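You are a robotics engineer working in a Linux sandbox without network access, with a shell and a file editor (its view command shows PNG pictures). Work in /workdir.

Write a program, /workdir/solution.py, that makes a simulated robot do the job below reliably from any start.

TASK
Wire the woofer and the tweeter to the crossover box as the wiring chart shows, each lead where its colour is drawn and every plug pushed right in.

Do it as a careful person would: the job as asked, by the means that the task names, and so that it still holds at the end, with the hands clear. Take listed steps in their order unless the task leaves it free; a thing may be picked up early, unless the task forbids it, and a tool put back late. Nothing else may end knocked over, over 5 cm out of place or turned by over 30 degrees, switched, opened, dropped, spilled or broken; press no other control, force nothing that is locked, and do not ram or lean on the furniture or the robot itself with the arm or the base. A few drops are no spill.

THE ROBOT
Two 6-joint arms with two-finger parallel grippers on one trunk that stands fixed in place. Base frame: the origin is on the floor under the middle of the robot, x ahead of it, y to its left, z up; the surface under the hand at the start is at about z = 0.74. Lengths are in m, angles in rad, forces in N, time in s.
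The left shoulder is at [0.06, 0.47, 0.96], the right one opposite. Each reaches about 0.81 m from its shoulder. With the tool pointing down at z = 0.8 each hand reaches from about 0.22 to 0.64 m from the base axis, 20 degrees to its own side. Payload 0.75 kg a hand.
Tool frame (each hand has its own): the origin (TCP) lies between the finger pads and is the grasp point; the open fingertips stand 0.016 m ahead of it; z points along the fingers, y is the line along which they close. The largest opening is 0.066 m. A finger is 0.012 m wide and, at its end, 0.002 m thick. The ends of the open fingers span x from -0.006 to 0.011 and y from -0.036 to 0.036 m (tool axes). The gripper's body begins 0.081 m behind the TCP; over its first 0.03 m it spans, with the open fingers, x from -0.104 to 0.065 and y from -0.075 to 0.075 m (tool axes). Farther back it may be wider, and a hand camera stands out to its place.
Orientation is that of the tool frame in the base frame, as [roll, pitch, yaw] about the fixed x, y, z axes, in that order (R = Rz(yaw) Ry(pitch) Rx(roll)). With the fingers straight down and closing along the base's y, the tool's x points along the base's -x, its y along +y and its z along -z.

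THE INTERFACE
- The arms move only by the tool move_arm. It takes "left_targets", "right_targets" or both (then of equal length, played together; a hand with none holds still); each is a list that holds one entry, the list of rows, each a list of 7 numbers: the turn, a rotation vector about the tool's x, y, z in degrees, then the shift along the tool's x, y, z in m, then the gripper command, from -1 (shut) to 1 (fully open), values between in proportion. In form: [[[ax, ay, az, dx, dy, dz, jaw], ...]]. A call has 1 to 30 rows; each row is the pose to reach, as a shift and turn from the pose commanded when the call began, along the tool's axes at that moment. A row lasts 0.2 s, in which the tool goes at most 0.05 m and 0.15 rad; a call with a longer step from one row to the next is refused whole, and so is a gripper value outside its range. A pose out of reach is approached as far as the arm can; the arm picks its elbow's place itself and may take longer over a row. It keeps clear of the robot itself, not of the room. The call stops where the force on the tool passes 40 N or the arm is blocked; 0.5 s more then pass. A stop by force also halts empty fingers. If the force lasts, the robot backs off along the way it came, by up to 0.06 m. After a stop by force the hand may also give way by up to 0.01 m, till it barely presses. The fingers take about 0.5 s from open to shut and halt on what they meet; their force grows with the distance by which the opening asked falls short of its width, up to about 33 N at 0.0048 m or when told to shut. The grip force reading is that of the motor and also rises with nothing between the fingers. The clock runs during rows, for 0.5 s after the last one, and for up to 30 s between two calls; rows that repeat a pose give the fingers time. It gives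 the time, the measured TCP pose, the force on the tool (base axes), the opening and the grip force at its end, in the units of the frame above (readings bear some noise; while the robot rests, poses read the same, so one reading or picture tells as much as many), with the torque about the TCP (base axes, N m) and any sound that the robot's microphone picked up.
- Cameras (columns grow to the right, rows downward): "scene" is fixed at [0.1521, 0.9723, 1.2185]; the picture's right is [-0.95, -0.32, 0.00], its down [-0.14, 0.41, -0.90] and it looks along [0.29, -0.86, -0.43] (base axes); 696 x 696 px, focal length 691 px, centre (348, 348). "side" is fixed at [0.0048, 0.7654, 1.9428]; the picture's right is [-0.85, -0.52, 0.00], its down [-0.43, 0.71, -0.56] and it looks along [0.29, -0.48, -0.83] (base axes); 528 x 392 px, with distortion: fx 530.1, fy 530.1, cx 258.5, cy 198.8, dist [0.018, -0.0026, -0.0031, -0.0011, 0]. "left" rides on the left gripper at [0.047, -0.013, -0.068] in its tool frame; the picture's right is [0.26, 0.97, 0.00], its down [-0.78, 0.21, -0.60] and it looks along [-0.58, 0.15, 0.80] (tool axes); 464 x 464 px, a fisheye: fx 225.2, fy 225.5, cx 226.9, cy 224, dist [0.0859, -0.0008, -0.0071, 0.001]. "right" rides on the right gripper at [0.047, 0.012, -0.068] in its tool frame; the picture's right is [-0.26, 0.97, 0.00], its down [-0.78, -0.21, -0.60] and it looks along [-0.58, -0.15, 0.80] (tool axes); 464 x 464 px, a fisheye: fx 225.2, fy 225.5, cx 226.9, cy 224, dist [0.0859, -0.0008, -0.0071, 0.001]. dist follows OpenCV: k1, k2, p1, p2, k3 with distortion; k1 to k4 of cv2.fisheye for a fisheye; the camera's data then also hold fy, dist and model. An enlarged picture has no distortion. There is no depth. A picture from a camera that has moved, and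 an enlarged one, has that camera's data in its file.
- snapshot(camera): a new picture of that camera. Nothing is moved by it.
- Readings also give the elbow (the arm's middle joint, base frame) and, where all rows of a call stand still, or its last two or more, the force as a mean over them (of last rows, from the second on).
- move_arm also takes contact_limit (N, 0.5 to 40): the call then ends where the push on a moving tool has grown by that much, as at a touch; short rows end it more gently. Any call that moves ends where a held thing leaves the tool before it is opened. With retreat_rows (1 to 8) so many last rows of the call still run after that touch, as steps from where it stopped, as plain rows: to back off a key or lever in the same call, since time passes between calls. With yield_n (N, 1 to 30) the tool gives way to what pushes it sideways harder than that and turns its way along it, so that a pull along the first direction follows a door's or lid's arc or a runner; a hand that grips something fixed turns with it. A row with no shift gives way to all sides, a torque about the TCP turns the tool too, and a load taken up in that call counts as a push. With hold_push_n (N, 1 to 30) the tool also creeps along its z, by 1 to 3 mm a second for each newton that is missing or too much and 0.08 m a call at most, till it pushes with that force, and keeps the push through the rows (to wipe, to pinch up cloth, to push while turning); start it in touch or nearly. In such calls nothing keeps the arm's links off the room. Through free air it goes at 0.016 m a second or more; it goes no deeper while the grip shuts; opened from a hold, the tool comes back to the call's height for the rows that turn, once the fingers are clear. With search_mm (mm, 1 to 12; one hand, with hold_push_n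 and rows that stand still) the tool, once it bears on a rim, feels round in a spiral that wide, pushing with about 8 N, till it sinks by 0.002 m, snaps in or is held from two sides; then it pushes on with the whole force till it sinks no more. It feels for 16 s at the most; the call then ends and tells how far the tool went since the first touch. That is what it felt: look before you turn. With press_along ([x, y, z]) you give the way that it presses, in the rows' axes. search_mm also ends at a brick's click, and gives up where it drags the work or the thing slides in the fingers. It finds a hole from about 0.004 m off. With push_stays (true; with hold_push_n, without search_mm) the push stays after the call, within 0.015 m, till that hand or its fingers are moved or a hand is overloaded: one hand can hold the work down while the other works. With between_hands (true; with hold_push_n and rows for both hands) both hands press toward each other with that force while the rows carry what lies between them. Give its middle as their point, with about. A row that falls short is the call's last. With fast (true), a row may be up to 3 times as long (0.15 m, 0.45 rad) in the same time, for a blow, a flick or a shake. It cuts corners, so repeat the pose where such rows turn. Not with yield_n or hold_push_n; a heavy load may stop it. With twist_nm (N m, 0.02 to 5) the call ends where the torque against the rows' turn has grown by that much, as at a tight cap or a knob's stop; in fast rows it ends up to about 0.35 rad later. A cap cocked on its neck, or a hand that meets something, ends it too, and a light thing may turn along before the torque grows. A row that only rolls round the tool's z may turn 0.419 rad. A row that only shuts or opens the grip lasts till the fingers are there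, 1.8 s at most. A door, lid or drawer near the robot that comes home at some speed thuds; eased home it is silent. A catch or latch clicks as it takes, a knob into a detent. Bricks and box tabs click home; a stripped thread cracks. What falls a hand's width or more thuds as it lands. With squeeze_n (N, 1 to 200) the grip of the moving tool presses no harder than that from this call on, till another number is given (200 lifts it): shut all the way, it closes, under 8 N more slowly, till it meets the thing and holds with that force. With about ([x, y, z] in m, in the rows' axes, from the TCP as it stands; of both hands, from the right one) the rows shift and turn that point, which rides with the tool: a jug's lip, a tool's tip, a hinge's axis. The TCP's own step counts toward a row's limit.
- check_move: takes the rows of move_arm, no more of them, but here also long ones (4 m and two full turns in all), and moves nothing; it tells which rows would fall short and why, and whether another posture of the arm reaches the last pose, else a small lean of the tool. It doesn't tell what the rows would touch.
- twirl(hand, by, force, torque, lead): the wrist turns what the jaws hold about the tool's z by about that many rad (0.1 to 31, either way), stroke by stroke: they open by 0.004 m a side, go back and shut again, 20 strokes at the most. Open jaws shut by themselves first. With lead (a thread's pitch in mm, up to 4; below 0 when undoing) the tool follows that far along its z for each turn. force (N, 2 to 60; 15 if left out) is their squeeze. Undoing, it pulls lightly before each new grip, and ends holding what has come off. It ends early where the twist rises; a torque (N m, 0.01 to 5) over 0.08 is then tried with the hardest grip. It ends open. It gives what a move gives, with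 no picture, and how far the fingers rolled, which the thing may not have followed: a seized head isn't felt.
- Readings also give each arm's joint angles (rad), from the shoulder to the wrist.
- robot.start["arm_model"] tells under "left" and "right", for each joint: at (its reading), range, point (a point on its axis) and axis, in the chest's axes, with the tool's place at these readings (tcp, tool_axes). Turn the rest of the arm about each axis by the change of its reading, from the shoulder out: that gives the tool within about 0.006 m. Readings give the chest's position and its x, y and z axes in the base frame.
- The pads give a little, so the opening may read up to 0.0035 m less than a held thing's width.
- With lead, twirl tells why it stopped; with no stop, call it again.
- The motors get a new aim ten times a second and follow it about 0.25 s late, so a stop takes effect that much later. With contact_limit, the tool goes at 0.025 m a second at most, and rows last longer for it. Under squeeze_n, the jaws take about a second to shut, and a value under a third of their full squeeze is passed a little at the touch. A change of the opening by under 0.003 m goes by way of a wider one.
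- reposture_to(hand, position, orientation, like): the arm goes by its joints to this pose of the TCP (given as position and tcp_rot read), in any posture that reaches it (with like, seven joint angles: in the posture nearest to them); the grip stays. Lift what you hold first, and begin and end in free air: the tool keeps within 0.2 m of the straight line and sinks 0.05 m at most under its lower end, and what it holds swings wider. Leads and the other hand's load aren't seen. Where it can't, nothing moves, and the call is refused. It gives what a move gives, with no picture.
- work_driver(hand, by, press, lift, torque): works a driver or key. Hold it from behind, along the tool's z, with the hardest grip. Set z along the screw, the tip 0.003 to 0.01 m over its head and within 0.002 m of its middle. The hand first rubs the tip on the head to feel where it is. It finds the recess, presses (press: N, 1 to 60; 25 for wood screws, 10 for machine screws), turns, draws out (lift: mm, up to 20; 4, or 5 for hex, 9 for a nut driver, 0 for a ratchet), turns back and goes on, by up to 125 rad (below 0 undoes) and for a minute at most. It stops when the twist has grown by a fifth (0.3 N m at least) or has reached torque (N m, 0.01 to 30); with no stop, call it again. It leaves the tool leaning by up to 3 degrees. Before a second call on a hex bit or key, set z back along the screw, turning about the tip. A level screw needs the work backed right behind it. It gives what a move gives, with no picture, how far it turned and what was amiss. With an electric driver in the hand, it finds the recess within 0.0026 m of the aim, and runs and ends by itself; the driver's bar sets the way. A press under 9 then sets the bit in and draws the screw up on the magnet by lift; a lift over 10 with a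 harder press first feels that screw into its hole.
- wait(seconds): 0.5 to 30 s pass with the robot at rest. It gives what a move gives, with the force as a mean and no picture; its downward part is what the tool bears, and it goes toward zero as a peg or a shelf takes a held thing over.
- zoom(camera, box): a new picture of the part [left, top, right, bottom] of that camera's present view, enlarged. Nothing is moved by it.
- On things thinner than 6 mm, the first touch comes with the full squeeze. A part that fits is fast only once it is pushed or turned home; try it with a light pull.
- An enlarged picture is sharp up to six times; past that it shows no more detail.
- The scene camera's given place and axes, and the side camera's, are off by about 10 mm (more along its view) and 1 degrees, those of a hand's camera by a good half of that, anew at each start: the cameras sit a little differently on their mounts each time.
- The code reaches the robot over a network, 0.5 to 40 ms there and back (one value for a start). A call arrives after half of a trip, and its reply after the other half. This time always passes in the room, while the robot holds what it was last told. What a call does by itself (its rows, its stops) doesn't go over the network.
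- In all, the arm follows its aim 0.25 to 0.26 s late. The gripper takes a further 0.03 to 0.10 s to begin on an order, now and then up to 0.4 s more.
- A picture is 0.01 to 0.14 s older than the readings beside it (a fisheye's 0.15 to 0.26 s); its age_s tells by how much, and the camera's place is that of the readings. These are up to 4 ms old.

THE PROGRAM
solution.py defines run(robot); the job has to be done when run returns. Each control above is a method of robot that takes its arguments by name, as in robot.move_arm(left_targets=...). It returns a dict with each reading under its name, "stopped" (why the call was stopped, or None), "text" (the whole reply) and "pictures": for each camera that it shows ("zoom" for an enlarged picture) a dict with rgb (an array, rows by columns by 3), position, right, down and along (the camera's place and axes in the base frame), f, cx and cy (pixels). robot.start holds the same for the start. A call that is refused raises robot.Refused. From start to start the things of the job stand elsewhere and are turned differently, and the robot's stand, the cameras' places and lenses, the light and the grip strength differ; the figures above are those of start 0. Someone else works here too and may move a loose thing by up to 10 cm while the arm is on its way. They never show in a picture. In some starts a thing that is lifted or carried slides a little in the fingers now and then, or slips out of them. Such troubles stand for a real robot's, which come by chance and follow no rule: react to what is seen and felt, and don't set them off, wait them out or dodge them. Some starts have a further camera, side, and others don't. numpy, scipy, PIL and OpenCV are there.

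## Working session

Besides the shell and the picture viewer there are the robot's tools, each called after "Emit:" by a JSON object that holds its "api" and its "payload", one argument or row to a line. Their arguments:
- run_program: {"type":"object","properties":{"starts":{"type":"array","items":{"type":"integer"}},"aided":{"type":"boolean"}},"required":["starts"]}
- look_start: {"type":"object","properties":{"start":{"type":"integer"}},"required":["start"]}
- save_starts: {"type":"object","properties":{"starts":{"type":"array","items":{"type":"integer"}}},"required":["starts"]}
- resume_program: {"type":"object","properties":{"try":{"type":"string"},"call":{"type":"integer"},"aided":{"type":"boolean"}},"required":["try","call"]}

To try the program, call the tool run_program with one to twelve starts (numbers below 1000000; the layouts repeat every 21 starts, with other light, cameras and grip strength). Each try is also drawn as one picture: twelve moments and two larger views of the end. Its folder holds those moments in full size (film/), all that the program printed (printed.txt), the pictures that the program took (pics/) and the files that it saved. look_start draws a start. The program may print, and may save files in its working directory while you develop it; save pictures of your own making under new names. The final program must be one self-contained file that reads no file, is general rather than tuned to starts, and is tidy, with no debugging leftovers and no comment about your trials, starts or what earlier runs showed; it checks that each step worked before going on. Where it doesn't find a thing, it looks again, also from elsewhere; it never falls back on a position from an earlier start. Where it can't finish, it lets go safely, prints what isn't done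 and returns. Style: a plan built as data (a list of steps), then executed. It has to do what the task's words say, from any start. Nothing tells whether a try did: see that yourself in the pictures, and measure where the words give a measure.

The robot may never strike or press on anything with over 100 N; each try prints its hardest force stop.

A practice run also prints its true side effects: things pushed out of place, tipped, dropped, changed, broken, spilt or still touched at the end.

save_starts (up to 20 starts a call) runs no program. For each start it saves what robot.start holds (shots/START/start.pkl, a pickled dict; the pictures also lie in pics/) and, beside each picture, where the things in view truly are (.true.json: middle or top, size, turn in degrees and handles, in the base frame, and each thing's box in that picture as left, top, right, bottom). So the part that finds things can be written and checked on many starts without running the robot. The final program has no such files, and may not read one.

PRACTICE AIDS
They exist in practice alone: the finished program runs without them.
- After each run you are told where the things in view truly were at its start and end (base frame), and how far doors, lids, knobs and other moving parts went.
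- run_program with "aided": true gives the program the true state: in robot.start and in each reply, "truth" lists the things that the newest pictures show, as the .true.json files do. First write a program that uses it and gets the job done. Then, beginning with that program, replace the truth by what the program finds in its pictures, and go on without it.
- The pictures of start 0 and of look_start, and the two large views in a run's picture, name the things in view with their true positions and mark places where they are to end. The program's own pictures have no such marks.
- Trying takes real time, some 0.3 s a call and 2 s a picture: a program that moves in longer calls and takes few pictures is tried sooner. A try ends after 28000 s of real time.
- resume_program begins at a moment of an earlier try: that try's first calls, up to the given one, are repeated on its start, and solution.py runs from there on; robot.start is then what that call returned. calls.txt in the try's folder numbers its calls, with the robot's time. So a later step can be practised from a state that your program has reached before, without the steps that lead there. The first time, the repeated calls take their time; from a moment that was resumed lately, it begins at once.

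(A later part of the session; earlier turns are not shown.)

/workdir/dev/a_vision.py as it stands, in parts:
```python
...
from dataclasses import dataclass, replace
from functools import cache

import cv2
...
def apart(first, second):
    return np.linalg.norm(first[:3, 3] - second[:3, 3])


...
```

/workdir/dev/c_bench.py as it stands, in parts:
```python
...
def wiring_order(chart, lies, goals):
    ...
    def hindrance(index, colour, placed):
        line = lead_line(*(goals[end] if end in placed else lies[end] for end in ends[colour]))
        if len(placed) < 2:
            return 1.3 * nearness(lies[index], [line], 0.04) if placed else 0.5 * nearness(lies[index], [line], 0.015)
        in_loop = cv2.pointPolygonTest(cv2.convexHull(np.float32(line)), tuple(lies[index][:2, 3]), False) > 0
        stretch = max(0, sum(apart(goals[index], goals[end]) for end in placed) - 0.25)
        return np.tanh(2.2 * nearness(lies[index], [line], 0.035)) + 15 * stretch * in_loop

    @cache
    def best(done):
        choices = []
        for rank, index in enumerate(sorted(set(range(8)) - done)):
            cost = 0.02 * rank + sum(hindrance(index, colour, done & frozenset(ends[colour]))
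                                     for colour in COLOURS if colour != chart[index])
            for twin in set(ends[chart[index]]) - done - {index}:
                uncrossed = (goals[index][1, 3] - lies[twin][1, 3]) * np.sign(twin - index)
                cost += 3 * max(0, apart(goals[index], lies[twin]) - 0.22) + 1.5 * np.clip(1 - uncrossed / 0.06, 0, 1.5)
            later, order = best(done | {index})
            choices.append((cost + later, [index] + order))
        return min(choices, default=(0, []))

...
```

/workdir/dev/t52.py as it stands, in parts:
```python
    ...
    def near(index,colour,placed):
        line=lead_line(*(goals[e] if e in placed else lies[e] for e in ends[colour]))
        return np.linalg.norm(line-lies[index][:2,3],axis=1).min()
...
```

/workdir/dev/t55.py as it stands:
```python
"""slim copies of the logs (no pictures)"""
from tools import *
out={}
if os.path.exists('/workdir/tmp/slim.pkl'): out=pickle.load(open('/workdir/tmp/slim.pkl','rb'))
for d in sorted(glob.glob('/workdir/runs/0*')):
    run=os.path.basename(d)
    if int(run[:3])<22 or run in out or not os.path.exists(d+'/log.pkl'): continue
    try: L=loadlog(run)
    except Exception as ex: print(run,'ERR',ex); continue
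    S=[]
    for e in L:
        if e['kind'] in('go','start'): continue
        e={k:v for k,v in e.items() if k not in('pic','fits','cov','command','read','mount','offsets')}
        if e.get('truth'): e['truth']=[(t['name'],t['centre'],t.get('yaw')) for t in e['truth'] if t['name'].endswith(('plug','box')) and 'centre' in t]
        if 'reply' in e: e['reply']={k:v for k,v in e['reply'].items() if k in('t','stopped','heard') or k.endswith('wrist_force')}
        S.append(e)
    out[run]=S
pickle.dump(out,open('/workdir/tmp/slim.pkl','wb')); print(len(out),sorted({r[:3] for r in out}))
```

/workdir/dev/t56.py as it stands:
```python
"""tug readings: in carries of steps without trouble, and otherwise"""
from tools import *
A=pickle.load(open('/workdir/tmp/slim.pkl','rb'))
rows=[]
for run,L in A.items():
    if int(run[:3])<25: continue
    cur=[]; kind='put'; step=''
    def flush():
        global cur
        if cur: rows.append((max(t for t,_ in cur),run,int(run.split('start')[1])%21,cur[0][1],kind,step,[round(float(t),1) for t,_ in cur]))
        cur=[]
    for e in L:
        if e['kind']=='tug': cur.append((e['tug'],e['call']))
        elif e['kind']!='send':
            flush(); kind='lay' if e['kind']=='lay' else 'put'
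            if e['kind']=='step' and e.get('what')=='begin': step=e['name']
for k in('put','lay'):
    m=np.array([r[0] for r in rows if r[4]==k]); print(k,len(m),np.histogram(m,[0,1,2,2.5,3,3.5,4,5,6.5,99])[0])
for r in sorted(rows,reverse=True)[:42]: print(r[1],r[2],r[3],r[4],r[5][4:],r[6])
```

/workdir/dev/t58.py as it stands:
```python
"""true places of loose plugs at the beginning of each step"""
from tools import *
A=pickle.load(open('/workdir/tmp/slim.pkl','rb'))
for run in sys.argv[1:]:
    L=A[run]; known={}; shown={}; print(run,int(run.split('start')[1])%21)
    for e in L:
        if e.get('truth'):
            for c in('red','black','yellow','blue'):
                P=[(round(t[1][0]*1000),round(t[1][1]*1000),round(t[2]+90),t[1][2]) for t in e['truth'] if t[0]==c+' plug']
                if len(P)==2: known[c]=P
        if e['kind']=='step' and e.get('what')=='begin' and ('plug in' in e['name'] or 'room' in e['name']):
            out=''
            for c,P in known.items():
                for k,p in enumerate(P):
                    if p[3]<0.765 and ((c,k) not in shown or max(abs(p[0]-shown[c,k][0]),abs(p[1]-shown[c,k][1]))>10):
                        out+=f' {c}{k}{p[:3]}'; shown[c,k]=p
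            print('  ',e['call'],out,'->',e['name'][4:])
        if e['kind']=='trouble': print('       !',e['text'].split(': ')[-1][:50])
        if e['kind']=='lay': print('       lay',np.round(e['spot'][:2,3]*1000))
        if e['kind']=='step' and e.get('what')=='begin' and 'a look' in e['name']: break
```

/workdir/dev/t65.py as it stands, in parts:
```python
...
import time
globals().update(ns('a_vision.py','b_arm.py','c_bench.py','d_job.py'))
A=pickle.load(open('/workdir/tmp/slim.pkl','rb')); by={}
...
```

Emit:
{"api": "run_program", "payload": {
  "starts": [414,412,406,401,400,403,404,408,415,418,419,411],
  "aided": true
}}

```text
start 414: the program ran to its end; ended at 666 s after 555 calls; force stops 0; side effects: none; picture: runs/032_start414/film.png
truly, at the start (base frame, m): red test lead middle [0.314, 0.176, 0.743]; red plug middle [0.406, 0.244, 0.746], turned -74.0 degrees; red plug middle [0.429, 0.168, 0.746], turned -74.0 degrees; black test lead middle [0.292, -0.039, 0.744]; black plug middle [0.38, 0.038, 0.746], turned -68.0 degrees; black plug middle [0.405, -0.039, 0.746], turned -70.0 degrees; yellow test lead middle [0.328, -0.123, 0.743]; yellow plug middle [0.442, -0.11, 0.746], turned -104.0 degrees; yellow plug middle [0.423, -0.188, 0.746], turned -104.0 degrees; blue test lead middle [0.332, -0.408, 0.743]; blue plug middle [0.427, -0.344, 0.746], turned -76.0 degrees; blue plug middle [0.446, -0.421, 0.746], turned -76.0 degrees; woofer test box middle [0.58, 0.182, 0.784], turned -90.0 degrees; tweeter test box middle [0.582, -0.321, 0.784], turned -95.0 degrees; crossover box middle [0.588, -0.054, 0.782], turned -87.0 degrees
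truly, at the end (base frame, m): red test lead middle [0.395, 0.117, 0.762]; red plug middle [0.494, 0.208, 0.78], turned -90.0 degrees; red plug middle [0.498, 0.032, 0.78], turned -87.0 degrees; black test lead middle [0.398, 0.065, 0.759]; black plug middle [0.494, 0.156, 0.78], turned -90.0 degrees; black plug middle [0.5, -0.02, 0.78], turned -87.0 degrees; yellow test lead middle [0.409, -0.215, 0.763]; yellow plug middle [0.504, -0.096, 0.78], turned -87.0 degrees; yellow plug middle [0.494, -0.339, 0.78], turned -95.0 degrees; blue test lead middle [0.399, -0.214, 0.76]; blue plug middle [0.507, -0.148, 0.78], turned -87.0 degrees; blue plug middle [0.499, -0.287, 0.78], turned -95.0 degrees; new diaphragm middle [0.385, 0.555, 0.748], turned -98.0 degrees; thumb nut middle [0.36, -0.635, 0.747], turned -90.0 degrees; grey coil middle [0.44, -0.625, 0.749], turned -65.0 degrees; reject tray middle [0.525, 0.535, 0.752], turned -90.0 degrees
the black plug in LOW -: a lead pulls at the black plug
All eight plugs are right in.

start 412: the program ran to its end; ended at 682 s after 565 calls; force stops 0; side effects: none; picture: runs/032_start412/film.png
truly, at the start (base frame, m): red test lead middle [0.283, 0.229, 0.743]; red plug middle [0.377, 0.295, 0.746], turned -75.0 degrees; red plug middle [0.397, 0.218, 0.746], turned -75.0 degrees; black test lead middle [0.324, 0.026, 0.744]; black plug middle [0.397, 0.115, 0.746], turned -58.0 degrees; black plug middle [0.431, 0.056, 0.746], turned -55.0 degrees; yellow test lead middle [0.341, -0.081, 0.744]; yellow plug middle [0.435, -0.023, 0.746], turned -82.0 degrees; yellow plug middle [0.458, -0.098, 0.746], turned -78.0 degrees; blue test lead middle [0.255, -0.135, 0.742]; blue plug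 middle [0.357, -0.08, 0.746], turned -78.0 degrees; blue plug middle [0.367, -0.158, 0.746], turned -82.0 degrees; woofer test box middle [0.59, 0.289, 0.784], turned -83.0 degrees; tweeter test box middle [0.575, -0.218, 0.784], turned -90.0 degrees; crossover box middle [0.588, 0.024, 0.782], turned -87.0 degrees
truly, at the end (base frame, m): red test lead middle [0.406, 0.202, 0.755]; red plug middle [0.501, 0.303, 0.78], turned -82.0 degrees; red plug middle [0.497, 0.109, 0.78], turned -87.0 degrees; black test lead middle [0.417, 0.153, 0.755]; black plug middle [0.508, 0.252, 0.78], turned -82.0 degrees; black plug middle [0.5, 0.057, 0.78], turned -87.0 degrees; yellow test lead middle [0.404, -0.132, 0.762]; yellow plug middle [0.505, -0.019, 0.78], turned -87.0 degrees; yellow plug middle [0.489, -0.245, 0.78], turned -90.0 degrees; blue test lead middle [0.394, -0.131, 0.76]; blue plug middle [0.508, -0.071, 0.78], turned -87.0 degrees; blue plug middle [0.489, -0.193, 0.78], turned -90.0 degrees; thumb nut middle [0.36, -0.535, 0.747], turned -90.0 degrees; grey coil middle [0.44, -0.525, 0.749], turned -65.0 degrees; thumb nut middle [0.39, -0.61, 0.747], turned -90.0 degrees; thumb nut middle [0.46, -0.61, 0.747], turned -90.0 degrees
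the red plug in LOW +: the fingers do not get round the red plug
the red plug in LOW +: the red plug is not where it lay
the black plug in LOW -: the black plug is not where it lay
the yellow plug in HIGH +: the yellow plug is not where it lay
the yellow plug in HIGH +: the fingers do not get round the yellow plug
All eight plugs are right in.

start 406: the program ran to its end; ended at 566 s after 485 calls; force stops 0; side effects: none; picture: runs/032_start406/film.png
truly, at the start (base frame, m): red test lead middle [0.333, 0.431, 0.743]; red plug middle [0.448, 0.436, 0.746], turned -108.0 degrees; red plug middle [0.423, 0.36, 0.746], turned -108.0 degrees; black test lead middle [0.308, 0.213, 0.743]; black plug middle [0.423, 0.218, 0.746], turned -108.0 degrees; black plug middle [0.398, 0.142, 0.746], turned -108.0 degrees; yellow test lead middle [0.295, 0.07, 0.743]; yellow plug middle [0.409, 0.082, 0.746], turned -105.0 degrees; yellow plug middle [0.389, 0.005, 0.746], turned -104.0 degrees; blue test lead middle [0.296, -0.148, 0.743]; blue plug middle [0.41, -0.139, 0.746], turned -106.0 degrees; blue plug middle [0.388, -0.216, 0.746], turned -106.0 degrees; tweeter test box middle [0.587, -0.154, 0.784], turned -99.0 degrees; crossover box middle [0.6, 0.085, 0.782], turned -90.0 degrees
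truly, at the end (base frame, m): red test lead middle [0.412, 0.269, 0.761]; red plug middle [0.506, 0.362, 0.78], turned -97.0 degrees; red plug middle [0.514, 0.175, 0.78], turned -90.0 degrees; black test lead middle [0.41, 0.219, 0.759]; black plug middle [0.499, 0.311, 0.78], turned -97.0 degrees; black plug middle [0.514, 0.123, 0.78], turned -90.0 degrees; yellow test lead middle [0.409, -0.053, 0.764]; yellow plug middle [0.514, 0.047, 0.78], turned -89.0 degrees; yellow plug middle [0.498, -0.166, 0.78], turned -99.0 degrees; blue test lead middle [0.406, -0.052, 0.76]; blue plug middle [0.514, -0.005, 0.78], turned -90.0 degrees; blue plug middle [0.507, -0.115, 0.78], turned -99.0 degrees; thumb nut middle [0.36, -0.485, 0.747], turned -90.0 degrees; grey coil middle [0.44, -0.475, 0.749], turned -65.0 degrees; thumb nut middle [0.39, -0.56, 0.747], turned -90.0 degrees; thumb nut middle [0.46, -0.56, 0.747], turned -90.0 degrees
All eight plugs are right in.

start 401: the program ran to its end; ended at 599 s after 505 calls; force stops 0; side effects: none; picture: runs/032_start401/film.png
truly, at the start (base frame, m): red test lead middle [0.401, 0.451, 0.743]; red plug middle [0.506, 0.498, 0.746], turned -87.0 degrees; red plug middle [0.511, 0.418, 0.746], turned -87.0 degrees; black test lead middle [0.336, 0.23, 0.743]; black plug middle [0.451, 0.234, 0.746], turned -109.0 degrees; black plug middle [0.425, 0.158, 0.746], turned -109.0 degrees; yellow test lead middle [0.355, 0.094, 0.743]; yellow plug middle [0.47, 0.098, 0.746], turned -109.0 degrees; yellow plug middle [0.444, 0.022, 0.746], turned -109.0 degrees; blue test lead middle [0.379, -0.035, 0.743]; blue plug middle [0.49, -0.061, 0.746], turned -124.0 degrees; blue plug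 middle [0.446, -0.128, 0.746], turned -124.0 degrees
truly, at the end (base frame, m): red test lead middle [0.46, 0.316, 0.761]; red plug middle [0.554, 0.41, 0.78], turned -92.0 degrees; red plug middle [0.564, 0.225, 0.78], turned -90.0 degrees; black test lead middle [0.46, 0.264, 0.759]; black plug middle [0.552, 0.358, 0.78], turned -92.0 degrees; black plug middle [0.564, 0.173, 0.78], turned -90.0 degrees; yellow test lead middle [0.47, -0.019, 0.762]; yellow plug middle [0.564, 0.097, 0.78], turned -90.0 degrees; yellow plug middle [0.557, -0.141, 0.78], turned -94.0 degrees; blue test lead middle [0.459, -0.035, 0.764]; blue plug middle [0.565, 0.045, 0.78], turned -90.0 degrees; blue plug middle [0.56, -0.089, 0.78], turned -94.0 degrees; thumb nut middle [0.41, -0.435, 0.747], turned -90.0 degrees; thumb nut middle [0.44, -0.51, 0.747], turned -90.0 degrees; grey coil middle [0.49, -0.425, 0.749], turned -65.0 degrees; thumb nut middle [0.51, -0.51, 0.747], turned -90.0 degrees
All eight plugs are right in.

start 400: the program ran to its end; ended at 547 s after 475 calls; force stops 0; side effects: none; picture: runs/032_start400/film.png
truly, at the start (base frame, m): red test lead middle [0.306, 0.187, 0.743]; red plug middle [0.399, 0.24, 0.746], turned -81.0 degrees; red plug middle [0.427, 0.166, 0.746], turned -85.0 degrees; black test lead middle [0.311, 0.172, 0.744]; black plug middle [0.423, 0.202, 0.746], turned -98.0 degrees; black plug middle [0.413, 0.121, 0.746], turned -95.0 degrees; yellow test lead middle [0.301, -0.121, 0.743]; yellow plug middle [0.391, -0.049, 0.746], turned -72.0 degrees; yellow plug middle [0.416, -0.125, 0.746], turned -72.0 degrees; blue test lead middle [0.283, -0.309, 0.743]; blue plug middle [0.364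, -0.227, 0.746], turned -65.0 degrees; blue plug middle [0.397, -0.3, 0.746], turned -65.0 degrees; tweeter test box middle [0.532, -0.274, 0.784], turned -94.0 degrees; crossover box middle [0.546, -0.009, 0.782], turned -89.0 degrees; woofer test box middle [0.548, 0.227, 0.784], turned -92.0 degrees
truly, at the end (base frame, m): red test lead middle [0.364, 0.16, 0.759]; red plug middle [0.463, 0.256, 0.78], turned -91.0 degrees; red plug middle [0.462, 0.081, 0.78], turned -90.0 degrees; black test lead middle [0.363, 0.127, 0.761]; black plug middle [0.462, 0.204, 0.78], turned -91.0 degrees; black plug middle [0.462, 0.029, 0.78], turned -90.0 degrees; yellow test lead middle [0.364, -0.165, 0.763]; yellow plug middle [0.462, -0.047, 0.78], turned -90.0 degrees; yellow plug middle [0.444, -0.293, 0.78], turned -94.0 degrees; blue test lead middle [0.352, -0.164, 0.76]; blue plug middle [0.462, -0.099, 0.78], turned -90.0 degrees; blue plug middle [0.448, -0.241, 0.78], turned -94.0 degrees; thumb nut middle [0.31, -0.585, 0.747], turned -90.0 degrees; grey coil middle [0.39, -0.575, 0.749], turned -65.0 degrees; new diaphragm middle [0.335, 0.605, 0.748], turned -98.0 degrees; cream coil middle [0.485, -0.555, 0.753], turned -105.0 degrees
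All eight plugs are right in.

start 403: the program ran to its end; ended at 584 s after 502 calls; force stops 0; side effects: none; picture: runs/032_start403/film.png
truly, at the start (base frame, m): red test lead middle [0.316, 0.208, 0.743]; red plug middle [0.402, 0.284, 0.746], turned -69.0 degrees; red plug middle [0.431, 0.209, 0.746], turned -69.0 degrees; black test lead middle [0.29, 0.049, 0.743]; black plug middle [0.391, 0.104, 0.746], turned -82.0 degrees; black plug middle [0.403, 0.025, 0.746], turned -82.0 degrees; yellow test lead middle [0.329, -0.106, 0.743]; yellow plug middle [0.408, -0.023, 0.746], turned -64.0 degrees; yellow plug middle [0.443, -0.095, 0.746], turned -64.0 degrees; blue test lead middle [0.294, -0.243, 0.743]; blue plug middle [0.401, -0.204, 0.746], turned -90.0 degrees; blue plug middle [0.401, -0.284, 0.746], turned -90.0 degrees; crossover box middle [0.583, 0.024, 0.782], turned -88.0 degrees; tweeter test box middle [0.585, -0.221, 0.784], turned -84.0 degrees; woofer test box middle [0.577, 0.271, 0.784], turned -90.0 degrees
truly, at the end (base frame, m): red test lead middle [0.394, 0.202, 0.759]; red plug middle [0.491, 0.297, 0.78], turned -89.0 degrees; red plug middle [0.494, 0.111, 0.78], turned -88.0 degrees; black test lead middle [0.395, 0.15, 0.76]; black plug middle [0.491, 0.245, 0.78], turned -89.0 degrees; black plug middle [0.496, 0.059, 0.78], turned -88.0 degrees; yellow test lead middle [0.41, -0.14, 0.764]; yellow plug middle [0.499, -0.017, 0.78], turned -88.0 degrees; yellow plug middle [0.503, -0.255, 0.78], turned -84.0 degrees; blue test lead middle [0.396, -0.139, 0.76]; blue plug middle [0.501, -0.069, 0.78], turned -88.0 degrees; blue plug middle [0.497, -0.204, 0.78], turned -84.0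 degrees; thumb nut middle [0.36, -0.535, 0.747], turned -90.0 degrees; grey coil middle [0.44, -0.525, 0.749], turned -65.0 degrees; thumb nut middle [0.39, -0.61, 0.747], turned -90.0 degrees; new diaphragm middle [0.385, 0.655, 0.748], turned -98.0 degrees
All eight plugs are right in.

start 404: the program ran to its end; ended at 551 s after 486 calls; force stops 0; side effects: none; picture: runs/032_start404/film.png
truly, at the start (base frame, m): red test lead middle [0.257, 0.287, 0.743]; red plug middle [0.372, 0.287, 0.746], turned -111.0 degrees; red plug middle [0.344, 0.212, 0.746], turned -111.0 degrees; black test lead middle [0.244, 0.102, 0.743]; black plug middle [0.357, 0.125, 0.746], turned -99.0 degrees; black plug middle [0.344, 0.046, 0.746], turned -99.0 degrees; yellow test lead middle [0.273, -0.093, 0.743]; yellow plug middle [0.376, -0.043, 0.746], turned -85.0 degrees; yellow plug middle [0.384, -0.122, 0.746], turned -85.0 degrees; blue test lead middle [0.316, -0.339, 0.743]; blue plug middle [0.384, -0.247, 0.746], turned -57.0 degrees; blue plug middle [0.428, -0.314, 0.746], turned -57.0 degrees; woofer test box middle [0.537, 0.224, 0.784], turned -96.0 degrees; crossover box middle [0.534, -0.026, 0.782], turned -97.0 degrees; tweeter test box middle [0.55, -0.265, 0.784], turned -90.0 degrees
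truly, at the end (base frame, m): red test lead middle [0.359, 0.172, 0.761]; red plug middle [0.455, 0.259, 0.78], turned -96.0 degrees; red plug middle [0.46, 0.073, 0.78], turned -96.0 degrees; black test lead middle [0.354, 0.119, 0.759]; black plug middle [0.449, 0.207, 0.78], turned -96.0 degrees; black plug middle [0.455, 0.021, 0.78], turned -97.0 degrees; yellow test lead middle [0.366, -0.173, 0.763]; yellow plug middle [0.446, -0.055, 0.78], turned -96.0 degrees; yellow plug middle [0.464, -0.291, 0.78], turned -90.0 degrees; blue test lead middle [0.349, -0.173, 0.76]; blue plug middle [0.441, -0.107, 0.78], turned -96.0 degrees; blue plug middle [0.464, -0.239, 0.78], turned -90.0 degrees; thumb nut middle [0.31, -0.585, 0.747], turned -90.0 degrees; grey coil middle [0.39, -0.575, 0.749], turned -65.0 degrees; new diaphragm middle [0.335, 0.605, 0.748], turned -98.0 degrees; cream coil middle [0.485, -0.555, 0.753], turned -105.0 degrees
All eight plugs are right in.

start 408: the program ran to its end; ended at 704 s after 571 calls; force stops 0; side effects: none; picture: runs/032_start408/film.png
truly, at the start (base frame, m): red test lead middle [0.342, 0.136, 0.743]; red plug middle [0.445, 0.187, 0.746], turned -84.0 degrees; red plug middle [0.453, 0.107, 0.746], turned -84.0 degrees; black test lead middle [0.357, -0.044, 0.743]; black plug middle [0.446, 0.028, 0.746], turned -71.0 degrees; black plug middle [0.472, -0.048, 0.746], turned -71.0 degrees; yellow test lead middle [0.347, -0.166, 0.743]; yellow plug middle [0.439, -0.097, 0.746], turned -73.0 degrees; yellow plug middle [0.462, -0.173, 0.746], turned -73.0 degrees; blue test lead middle [0.406, -0.317, 0.743]; blue plug middle [0.518, -0.342, 0.746], turned -123.0 degrees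; blue plug middle [0.475, -0.409, 0.746], turned -123.0 degrees; woofer test box middle [0.643, 0.193, 0.784], turned -92.0 degrees; crossover box middle [0.65, -0.065, 0.782], turned -90.0 degrees; tweeter test box middle [0.649, -0.296, 0.784], turned -90.0 degrees
truly, at the end (base frame, m): red test lead middle [0.464, 0.122, 0.759]; red plug middle [0.557, 0.221, 0.78], turned -91.0 degrees; red plug middle [0.564, 0.025, 0.78], turned -90.0 degrees; black test lead middle [0.463, 0.073, 0.759]; black plug middle [0.556, 0.169, 0.78], turned -91.0 degrees; black plug middle [0.564, -0.027, 0.78], turned -90.0 degrees; yellow test lead middle [0.467, -0.215, 0.765]; yellow plug middle [0.564, -0.103, 0.78], turned -90.0 degrees; yellow plug middle [0.563, -0.322, 0.78], turned -90.0 degrees; blue test lead middle [0.46, -0.212, 0.761]; blue plug middle [0.564, -0.155, 0.78], turned -90.0 degrees; blue plug middle [0.563, -0.27, 0.78], turned -90.0 degrees; new diaphragm middle [0.435, 0.555, 0.748], turned -98.0 degrees; thumb nut middle [0.41, -0.635, 0.747], turned -90.0 degrees; grey coil middle [0.49, -0.625, 0.749], turned -65.0 degrees; reject tray middle [0.575, 0.535, 0.752], turned -90.0 degrees
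the black plug in LOW -: a lead pulls at the black plug
All eight plugs are right in.

start 415: the program ran to its end; ended at 560 s after 485 calls; force stops 0; side effects: none; picture: runs/032_start415/film.png
truly, at the start (base frame, m): red test lead middle [0.309, 0.138, 0.743]; red plug middle [0.391, 0.218, 0.746], turned -66.0 degrees; red plug middle [0.423, 0.145, 0.746], turned -66.0 degrees; black test lead middle [0.314, -0.042, 0.743]; black plug middle [0.381, 0.051, 0.746], turned -56.0 degrees; black plug middle [0.426, -0.015, 0.746], turned -56.0 degrees; yellow test lead middle [0.349, -0.207, 0.743]; yellow plug middle [0.452, -0.155, 0.746], turned -83.0 degrees; yellow plug middle [0.461, -0.234, 0.746], turned -83.0 degrees; blue test lead middle [0.324, -0.404, 0.743]; blue plug middle [0.418, -0.338, 0.746], turned -75.0 degrees; blue plug middle [0.439, -0.415, 0.746], turned -75.0 degrees; woofer test box middle [0.576, 0.177, 0.784], turned -92.0 degrees; tweeter test box middle [0.584, -0.314, 0.784], turned -89.0 degrees; crossover box middle [0.585, -0.069, 0.782], turned -94.0 degrees
truly, at the end (base frame, m): red test lead middle [0.399, 0.117, 0.759]; red plug middle [0.49, 0.205, 0.78], turned -91.0 degrees; red plug middle [0.506, 0.027, 0.78], turned -94.0 degrees; black test lead middle [0.394, 0.065, 0.764]; black plug middle [0.489, 0.153, 0.78], turned -91.0 degrees; black plug middle [0.502, -0.024, 0.78], turned -94.0 degrees; yellow test lead middle [0.412, -0.22, 0.758]; yellow plug middle [0.497, -0.1, 0.78], turned -94.0 degrees; yellow plug middle [0.499, -0.343, 0.78], turned -89.0 degrees; blue test lead middle [0.392, -0.22, 0.759]; blue plug middle [0.493, -0.152, 0.78], turned -94.0 degrees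; blue plug middle [0.497, -0.291, 0.78], turned -88.0 degrees; new diaphragm middle [0.385, 0.555, 0.748], turned -98.0 degrees; thumb nut middle [0.36, -0.635, 0.747], turned -90.0 degrees; grey coil middle [0.44, -0.625, 0.749], turned -65.0 degrees; reject tray middle [0.525, 0.535, 0.752], turned -90.0 degrees
All eight plugs are right in.

start 418: the program ran to its end; ended at 556 s after 474 calls; force stops 0; side effects: none; picture: runs/032_start418/film.png
truly, at the start (base frame, m): red test lead middle [0.284, 0.233, 0.743]; red plug middle [0.38, 0.296, 0.746], turned -77.0 degrees; red plug middle [0.397, 0.218, 0.746], turned -77.0 degrees; black test lead middle [0.337, 0.061, 0.743]; black plug middle [0.412, 0.148, 0.746], turned -61.0 degrees; black plug middle [0.45, 0.077, 0.746], turned -61.0 degrees; yellow test lead middle [0.323, -0.089, 0.743]; yellow plug middle [0.427, -0.041, 0.746], turned -86.0 degrees; yellow plug middle [0.433, -0.121, 0.746], turned -86.0 degrees; blue test lead middle [0.309, -0.231, 0.743]; blue plug middle [0.421, -0.257, 0.746], turned -124.0 degrees; blue plug middle [0.377, -0.324, 0.746], turned -124.0 degrees; crossover box middle [0.576, -0.013, 0.782], turned -89.0 degrees; woofer test box middle [0.588, 0.222, 0.784], turned -88.0 degrees
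truly, at the end (base frame, m): red test lead middle [0.394, 0.16, 0.759]; red plug middle [0.501, 0.244, 0.78], turned -88.0 degrees; red plug middle [0.488, 0.076, 0.78], turned -89.0 degrees; black test lead middle [0.396, 0.108, 0.759]; black plug middle [0.503, 0.192, 0.78], turned -88.0 degrees; black plug middle [0.489, 0.024, 0.78], turned -89.0 degrees; yellow test lead middle [0.397, -0.156, 0.761]; yellow plug middle [0.491, -0.052, 0.78], turned -89.0 degrees; yellow plug middle [0.494, -0.271, 0.78], turned -103.0 degrees; blue test lead middle [0.394, -0.158, 0.76]; blue plug middle [0.492, -0.104, 0.78], turned -89.0 degrees; blue plug middle [0.506, -0.221, 0.78], turned -103.0 degrees; thumb nut middle [0.36, -0.585, 0.747], turned -90.0 degrees; new diaphragm middle [0.385, 0.605, 0.748], turned -98.0 degrees; grey coil middle [0.44, -0.575, 0.749], turned -65.0 degrees; thumb nut middle [0.39, -0.66, 0.747], turned -90.0 degrees
All eight plugs are right in.

start 419: the program ran to its end; ended at 573 s after 502 calls; force stops 0; side effects: none; picture: runs/032_start419/film.png
truly, at the start (base frame, m): red test lead middle [0.282, 0.198, 0.743]; red plug middle [0.37, 0.272, 0.746], turned -70.0 degrees; red plug middle [0.397, 0.197, 0.746], turned -70.0 degrees; black test lead middle [0.255, 0.024, 0.744]; black plug middle [0.355, 0.081, 0.746], turned -77.0 degrees; black plug middle [0.368, 0.004, 0.746], turned -84.0 degrees; yellow test lead middle [0.251, -0.078, 0.743]; yellow plug middle [0.364, -0.074, 0.746], turned -111.0 degrees; yellow plug middle [0.34, -0.154, 0.746], turned -110.0 degrees; blue test lead middle [0.28, -0.221, 0.743]; blue plug middle [0.392, -0.195, 0.746], turned -97.0 degrees; blue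 plug middle [0.381, -0.275, 0.746], turned -97.0 degrees; tweeter test box middle [0.528, -0.282, 0.784], turned -94.0 degrees; woofer test box middle [0.541, 0.237, 0.784], turned -88.0 degrees; crossover box middle [0.537, -0.022, 0.782], turned -88.0 degrees
truly, at the end (base frame, m): red test lead middle [0.355, 0.163, 0.759]; red plug middle [0.455, 0.26, 0.78], turned -88.0 degrees; red plug middle [0.448, 0.065, 0.78], turned -88.0 degrees; black test lead middle [0.353, 0.113, 0.768]; black plug middle [0.456, 0.208, 0.78], turned -88.0 degrees; black plug middle [0.45, 0.013, 0.78], turned -88.0 degrees; yellow test lead middle [0.354, -0.178, 0.764]; yellow plug middle [0.453, -0.063, 0.78], turned -88.0 degrees; yellow plug middle [0.44, -0.302, 0.78], turned -94.0 degrees; blue test lead middle [0.346, -0.178, 0.759]; blue plug middle [0.455, -0.115, 0.78], turned -88.0 degrees; blue plug middle [0.444, -0.25, 0.78], turned -94.0 degrees; thumb nut middle [0.31, -0.585, 0.747], turned -90.0 degrees; grey coil middle [0.39, -0.575, 0.749], turned -65.0 degrees; new diaphragm middle [0.335, 0.605, 0.748], turned -98.0 degrees; cream coil middle [0.485, -0.555, 0.753], turned -105.0 degrees
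All eight plugs are right in.

start 411: the program ran to its end; ended at 551 s after 469 calls; force stops 0; side effects: none; picture: runs/032_start411/film.png
truly, at the start (base frame, m): red test lead middle [0.257, 0.286, 0.743]; red plug middle [0.371, 0.278, 0.746], turned -114.0 degrees; red plug middle [0.338, 0.205, 0.746], turned -114.0 degrees; black test lead middle [0.246, 0.054, 0.744]; black plug middle [0.343, 0.114, 0.746], turned -78.0 degrees; black plug middle [0.359, 0.037, 0.746], turned -79.0 degrees; yellow test lead middle [0.256, -0.032, 0.744]; yellow plug middle [0.367, -0.051, 0.746], turned -117.0 degrees; yellow plug middle [0.332, -0.12, 0.746], turned -121.0 degrees; blue test lead middle [0.287, -0.18, 0.743]; blue plug middle [0.401, -0.194, 0.746], turned -117.0 degrees; blue plug middle [0.364, -0.265, 0.746], turned -117.0 degrees; tweeter test box middle [0.547, -0.264, 0.784], turned -90.0 degrees; woofer test box middle [0.523, 0.225, 0.784], turned -93.0 degrees; crossover box middle [0.534, -0.027, 0.782], turned -93.0 degrees; cream coil middle [0.485, -0.555, 0.753], turned -105.0 degrees
truly, at the end (base frame, m): red test lead middle [0.349, 0.162, 0.76]; red plug middle [0.438, 0.255, 0.78], turned -92.0 degrees; red plug middle [0.456, 0.069, 0.78], turned -94.0 degrees; black test lead middle [0.347, 0.104, 0.759]; black plug middle [0.436, 0.203, 0.78], turned -92.0 degrees; black plug middle [0.453, 0.017, 0.78], turned -94.0 degrees; yellow test lead middle [0.362, -0.169, 0.765]; yellow plug middle [0.447, -0.059, 0.78], turned -94.0 degrees; yellow plug middle [0.461, -0.29, 0.78], turned -90.0 degrees; blue test lead middle [0.349, -0.176, 0.759]; blue plug middle [0.443, -0.111, 0.78], turned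 -94.0 degrees; blue plug middle [0.461, -0.238, 0.78], turned -90.0 degrees; thumb nut middle [0.31, -0.585, 0.747], turned -90.0 degrees; grey coil middle [0.39, -0.575, 0.749], turned -65.0 degrees; new diaphragm middle [0.335, 0.605, 0.748], turned -98.0 degrees; cream coil middle [0.485, -0.555, 0.753], turned -105.0 degrees
All eight plugs are right in.
```

```bash
cd /workdir/dev; python3 t55.py; sed -i "s/'room' in e\['name'\]/'the way' in e['name']/" t58.py; python3 t58.py 032_start414 032_start412 032_start408 | cut -c1-220; python3 t66.py 032; python3 t56.py | grep 032_
```

```text
83 ['022', '023', '024', '025', '026', '027', '028', '029', '030', '031', '032']
032_start414 15
   50  red0(406, 244, 16) red1(429, 168, 16) black0(380, 38, 22) black1(405, -39, 20) yellow0(442, -110, -14) yellow1(423, -188, -14) blue0(427, -344, 14) blue1(446, -421, 14) -> plug for woofer - out of the way
       lay [441.  98.]
   77  black0(443, 100, 17) -> red plug in LOW +
   126  -> red plug in woofer +
   173  -> black plug in woofer -
   220  -> black plug in LOW -
       ! a lead pulls at the black plug
   244  black1(389, -4, -46) -> black plug in LOW -
       lay [404.  13.]
   319  -> yellow plug in HIGH +
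   366  -> plug for tweeter - out of the way
       lay [ 441. -210.]
   389  yellow1(444, -210, -21) -> blue plug in HIGH -
   441  blue1(438, -387, -60) -> blue plug in tweeter +
   495  -> yellow plug in tweeter -
032_start412 13
   40  red0(377, 295, 15) red1(397, 218, 15) black0(397, 115, 32) black1(431, 56, 35) yellow0(435, -23, 8) yellow1(458, -98, 12) blue0(357, -80, 12) blue1(367, -158, 8) -> red plug in woofer +
   89  -> plug for LOW + out of the way
   91  -> black plug in woofer -
   143  black1(478, 45, -5) yellow0(456, 36, -21) -> red plug in LOW +
       ! the fingers do not get round the red plug
   164  red1(425, 214, -21) -> red plug in LOW +
       ! the red plug is not where it lay
   182  red1(457, 281, 15) blue0(357, -56, 12) -> red plug in LOW +
   234  -> black plug in LOW -
       ! the black plug is not where it lay
   247  -> black plug in LOW -
       lay [424.  18.]
   319  yellow0(417, 124, 42) -> blue plug in tweeter +
   370  -> plug for HIGH - out of the way
   372  -> yellow plug in HIGH +
       ! the yellow plug is not where it lay
   384  blue0(339, -36, 73) -> yellow plug in HIGH +
       ! the fingers do not get round the yellow plug
   404  yellow0(428, 98, 17) -> yellow plug in HIGH +
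   452  -> yellow plug in tweeter -
   504  blue0(418, -130, 24) -> blue plug in HIGH -
032_start408 9
   47  red0(445, 187, 6) red1(453, 107, 6) black0(446, 28, 19) black1(472, -48, 19) yellow0(439, -97, 17) yellow1(462, -173, 17) blue0(518, -342, -33) blue1(475, -409, -33) -> red plug in woofer +
   96  -> black plug in woofer -
   147  black1(475, -35, -56) -> red plug in LOW +
   197  black1(456, 8, -55) -> black plug in LOW -
       lay [446.   3.]
       ! a lead pulls at the black plug
   249  -> black plug in LOW -
       lay [446.  16.]
   326  -> yellow plug in HIGH +
   373  -> plug for HIGH - out of the way
       lay [ 488. -238.]
   397  blue0(491, -234, 16) -> yellow plug in tweeter -
   448  -> blue plug in HIGH -
   495  blue1(499, -420, -78) -> blue plug in tweeter +
115 [107   6   1   1   0   0   0]
3.1 032_start408 9 107 back 48 op 11.2
2.2 032_start406 7 256 back 48 op 11.2
1.9 032_start401 2 455 back 48 op 11.4
1.5 032_start414 15 256 back 48 op 11.5
1.5 032_start414 15 62 back 48 op 11.3
1.3 032_start403 4 332 back 48 op 10.9
1.2 032_start408 9 289 back 48 op 11.1
1.1 032_start406 7 438 back 48 op 11.3
0.9 032_start418 19 299 back 48 op 11.3
0.8 032_start414 15 233 back 48 op 10.8
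0.8 032_start418 19 60 back 48 op 11.0
0.7 032_start411 12 60 back 48 op 11.4
0.7 032_start401 2 358 back 48 op 11.3
0.7 032_start401 2 185 back 0 op 11.4
openings [10.9  10.97 11.1  11.2  11.35 11.5  11.6 ]
032_start414 15 234 put black plug in LOW - [3.2, 2.5, 0.3, 4.1]
032_start408 9 242 put black plug in LOW - [4.1]
032_start408 9 290 put black plug in LOW - [3.0, 3.6, 4.0, 0.0]
032_start408 9 295 put black plug in LOW - [0.0, 0.4, 0.0, 4.0, 1.8, 2.1, 0.0, 0.9, 0.0]
```

```bash
cd /workdir/dev; python3 tl.py 032_start412 40 450 | cut -c1-150 | grep -v 'run->\|gap'; python3 show.py 032_start412 84:215 6 260
```

```text
40 t=74 the red plug in woofer +
    43 hold left cost 0.12 lean -0 pitch 16 skew 0 op 25 at [373. 295.] 15
89 t=130 the plug for LOW + out of the way
91 t=133 the black plug in woofer -
    93 hold left cost 0.09 lean -0 pitch 16 skew 0 op 25 at [394. 114.] 31
143 t=187 the red plug in LOW +
    145 hold left cost 0.13 lean -0 pitch 16 skew 0 op 25 at [404. 212.] -22
    162 TROUBLE the red plug in LOW +: the fingers do not get round the red plug
164 t=212 the red plug in LOW +
    166 hold left cost 0.00 lean 0 pitch 3 skew 0 op 25 at [422. 217.] -21
    180 follow  red 0.03 [-4.6  1.7 -0.4 -0.   0.3  2.4]
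    180 TROUBLE the red plug in LOW +: the red plug is not where it lay
182 t=235 the red plug in LOW +
    186 hold left cost 0.09 lean -0 pitch 16 skew 0 op 25 at [453. 282.] 16
234 t=290 the black plug in LOW -
    238 hold left cost 0.61 lean -10 pitch 16 skew 24 op 25 at [479.  47.] -14
    242 follow  black 0.66 [ 2.   1.2 -0.7 -1.6  1.2 -1.7]
    245 follow  black 0.50 [-0.   2.3 -0.2  0.6  2.3 -2.1]
    245 TROUBLE the black plug in LOW -: the black plug is not where it lay
247 t=313 the black plug in LOW -
    249 hold left cost 0.22 lean 0 pitch 26 skew 0 op 25 at [479.  48.] -13
    253 follow  black 0.66 [-0.   0.4 -0.1 -3.   0.   0.1]
    256 follow  black 0.55 [ 1.3  0.1 -0.3 -1.2  1.4  0.1]
    262 lay [433.  58. 790.] -> [424.  18.]
    271 hold left cost 0.15 lean -10 pitch 16 skew 0 op 25 at [431.  16.] -39
319 t=396 the blue plug in tweeter +
    324 hold right cost 0.09 lean 0 pitch 16 skew 0 op 25 at [ 364. -157.] 8
370 t=453 the plug for HIGH - out of the way
372 t=456 the yellow plug in HIGH +
    375 hold left cost 0.55 lean -20 pitch 26 skew 0 op 25 at [414. 122.] 42
    382 follow  yellow 0.31 [-1.8 -4.6  0.4 -1.2  0.8  3.1]
    382 TROUBLE the yellow plug in HIGH +: the yellow plug is not where it lay
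384 t=478 the yellow plug in HIGH +
    386 hold left cost 0.00 lean 0 pitch 3 skew 0 op 25 at [418. 118.] 33
    394 follow  yellow 0.54 [-0.9 -6.8  4.2 -1.6  0.4 -7.9]
    402 TROUBLE the yellow plug in HIGH +: the fingers do not get round the yellow plug
404 t=502 the yellow plug in HIGH +
    406 hold left cost 0.55 lean -20 pitch 26 skew 0 op 25 at [424.  98.] 17
t 681.7
27 pictures
```

View /workdir/tmp/m.jpg

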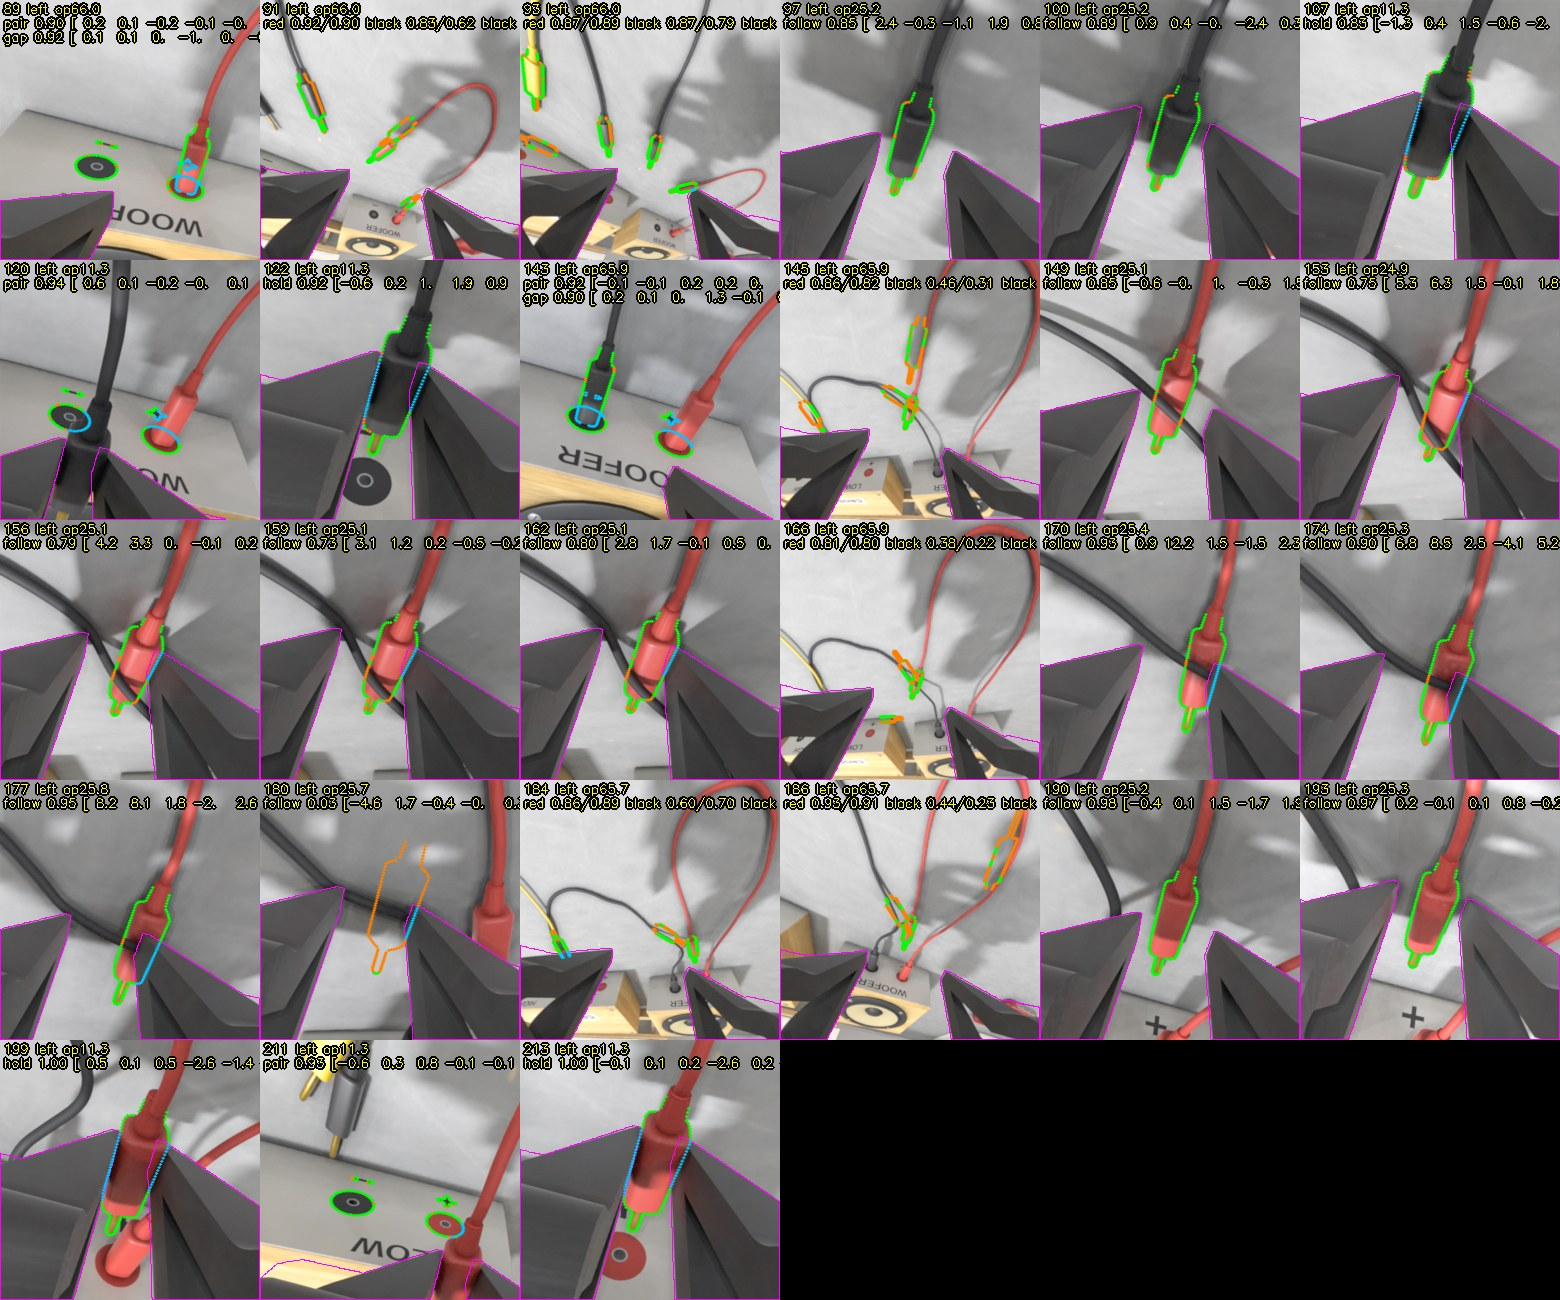

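```bash
cd /workdir/dev; python3 - <<'E'
s=open('c_bench.py').read()
old=s[s.index("        if len(placed) < 2:"):s.index("    @cache\n    def best")]
s=s.replace(old,'''        near = partial(nearness, lies[index], [line])
        in_loop = cv2.pointPolygonTest(cv2.convexHull(np.float32(line)), tuple(lies[index][:2, 3]), False) > 0
        if len(placed) < 2:
            return 1.2 * near(0.04) + 0.35 * in_loop if placed else 0.5 * near(0.015)
        stretch = max(0, sum(apart(goals[index], goals[end]) for end in placed) - 0.25)
        return 0.9 * np.tanh(2.2 * near(0.035)) + 0.15 * near(0.1) + 15 * stretch * in_loop

''')
open('c_bench.py','w').write(s)
s=open('a_vision.py').read()
open('a_vision.py','w').write(s.replace("import cache\n","import cache, partial\n"))
E
python3 t65.py
```

```text
0 (0.3s) was 13204756: 1 4 3 2 0 (5:47) 7 5 6
1 (0.2s) was 23014756: (3:41) 0[36] 2[32] 1 4 3[41] (7:27 by [-25, -40] -20 ->63) 5 6 7
2 (0.2s) was 31204756: 1 2 3[44] 4 0 (7:4 by [19, -20] 0 ->29) 5 6 7[29]
3 (0.3s) was 02134576: 0 (1:49) 2 1 3[19] (5:47) 4 5 (7:35) 6 7[35]
4 (0.2s) was 02134756: 0 (2:31 by [-10, -40] 0 ->57) 1 3 4 2 (7:23 by [-16, -40] -20 ->58) 5 6 7
5 (0.2s) was 32104756: 3 (1:45) 2 1 4 0 (7:22 by [-17, -40] -20 ->60) 5 6 7
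6 (0.6s) was 01234567: 0 1 2 3 4 5 (7:50) 6 7
7 (0.2s) was 13207564: (5:5 by [32, 80] 20 ->61) 7 4 (2:49) 1 3 2 0 5 6
8 (0.3s) was 01234576: 0 (2:44) 1 3 2[44] 4 5 6 7
9 (0.3s) was 01234576: 0 1 2 3[43] 4 (7:13 by [50, -40] -20 ->53) 5 6 7
10 (0.2s) was 12430675: 0 4 3 (1:38) 2 1[38] 6 7 5
11 (0.2s) was 12034756: 1 2 3 0 4 5 6 7
12 (0.2s) was 32106754: 3 (1:46) 2 1 4 0 6 7 5
13 (0.3s) was 01236475: 0 (2:8 by [-14, 40] 20 ->47) 1 3 2 6[45] (5:37) 4 7 5[37]
14 (0.3s) was 10326754: 0 (2:47) 1 4 3 2 (7:8 by [48, -40] 20 ->59) 5[34] 6 7
15 (0.2s) was 12034756: (1:19 by [64, 60] 0 ->65) 2 0 1 3 4 (7:26 by [23, -40] -20 ->55) 5 6 7
16 (0.2s) was 02134576: 0 (2:8 by [9, -60] -20 ->68) 1 3 2 4 5 6 7
17 (0.3s) was 32104576: 0 4 3 (1:37) 2 1[37] (7:25 by [4, -40] -20 ->61) 5 6 7
18 (0.3s) was 12034567: (2:47) 1 3[39] 2 0 4 (7:35) 5 6 7[35]
19 (0.3s) was 32104756: 4 3 2 0 1 (7:14 by [-10, -40] -20 ->36) 5 6 7[36]
20 (0.3s) was 02134675: 0 (2:7 by [-22, -60] 0 ->43) 1 3 (5:48) 4 2[43] (7:19 by [5, -140] -20 ->55) 5 6[39] 7
```

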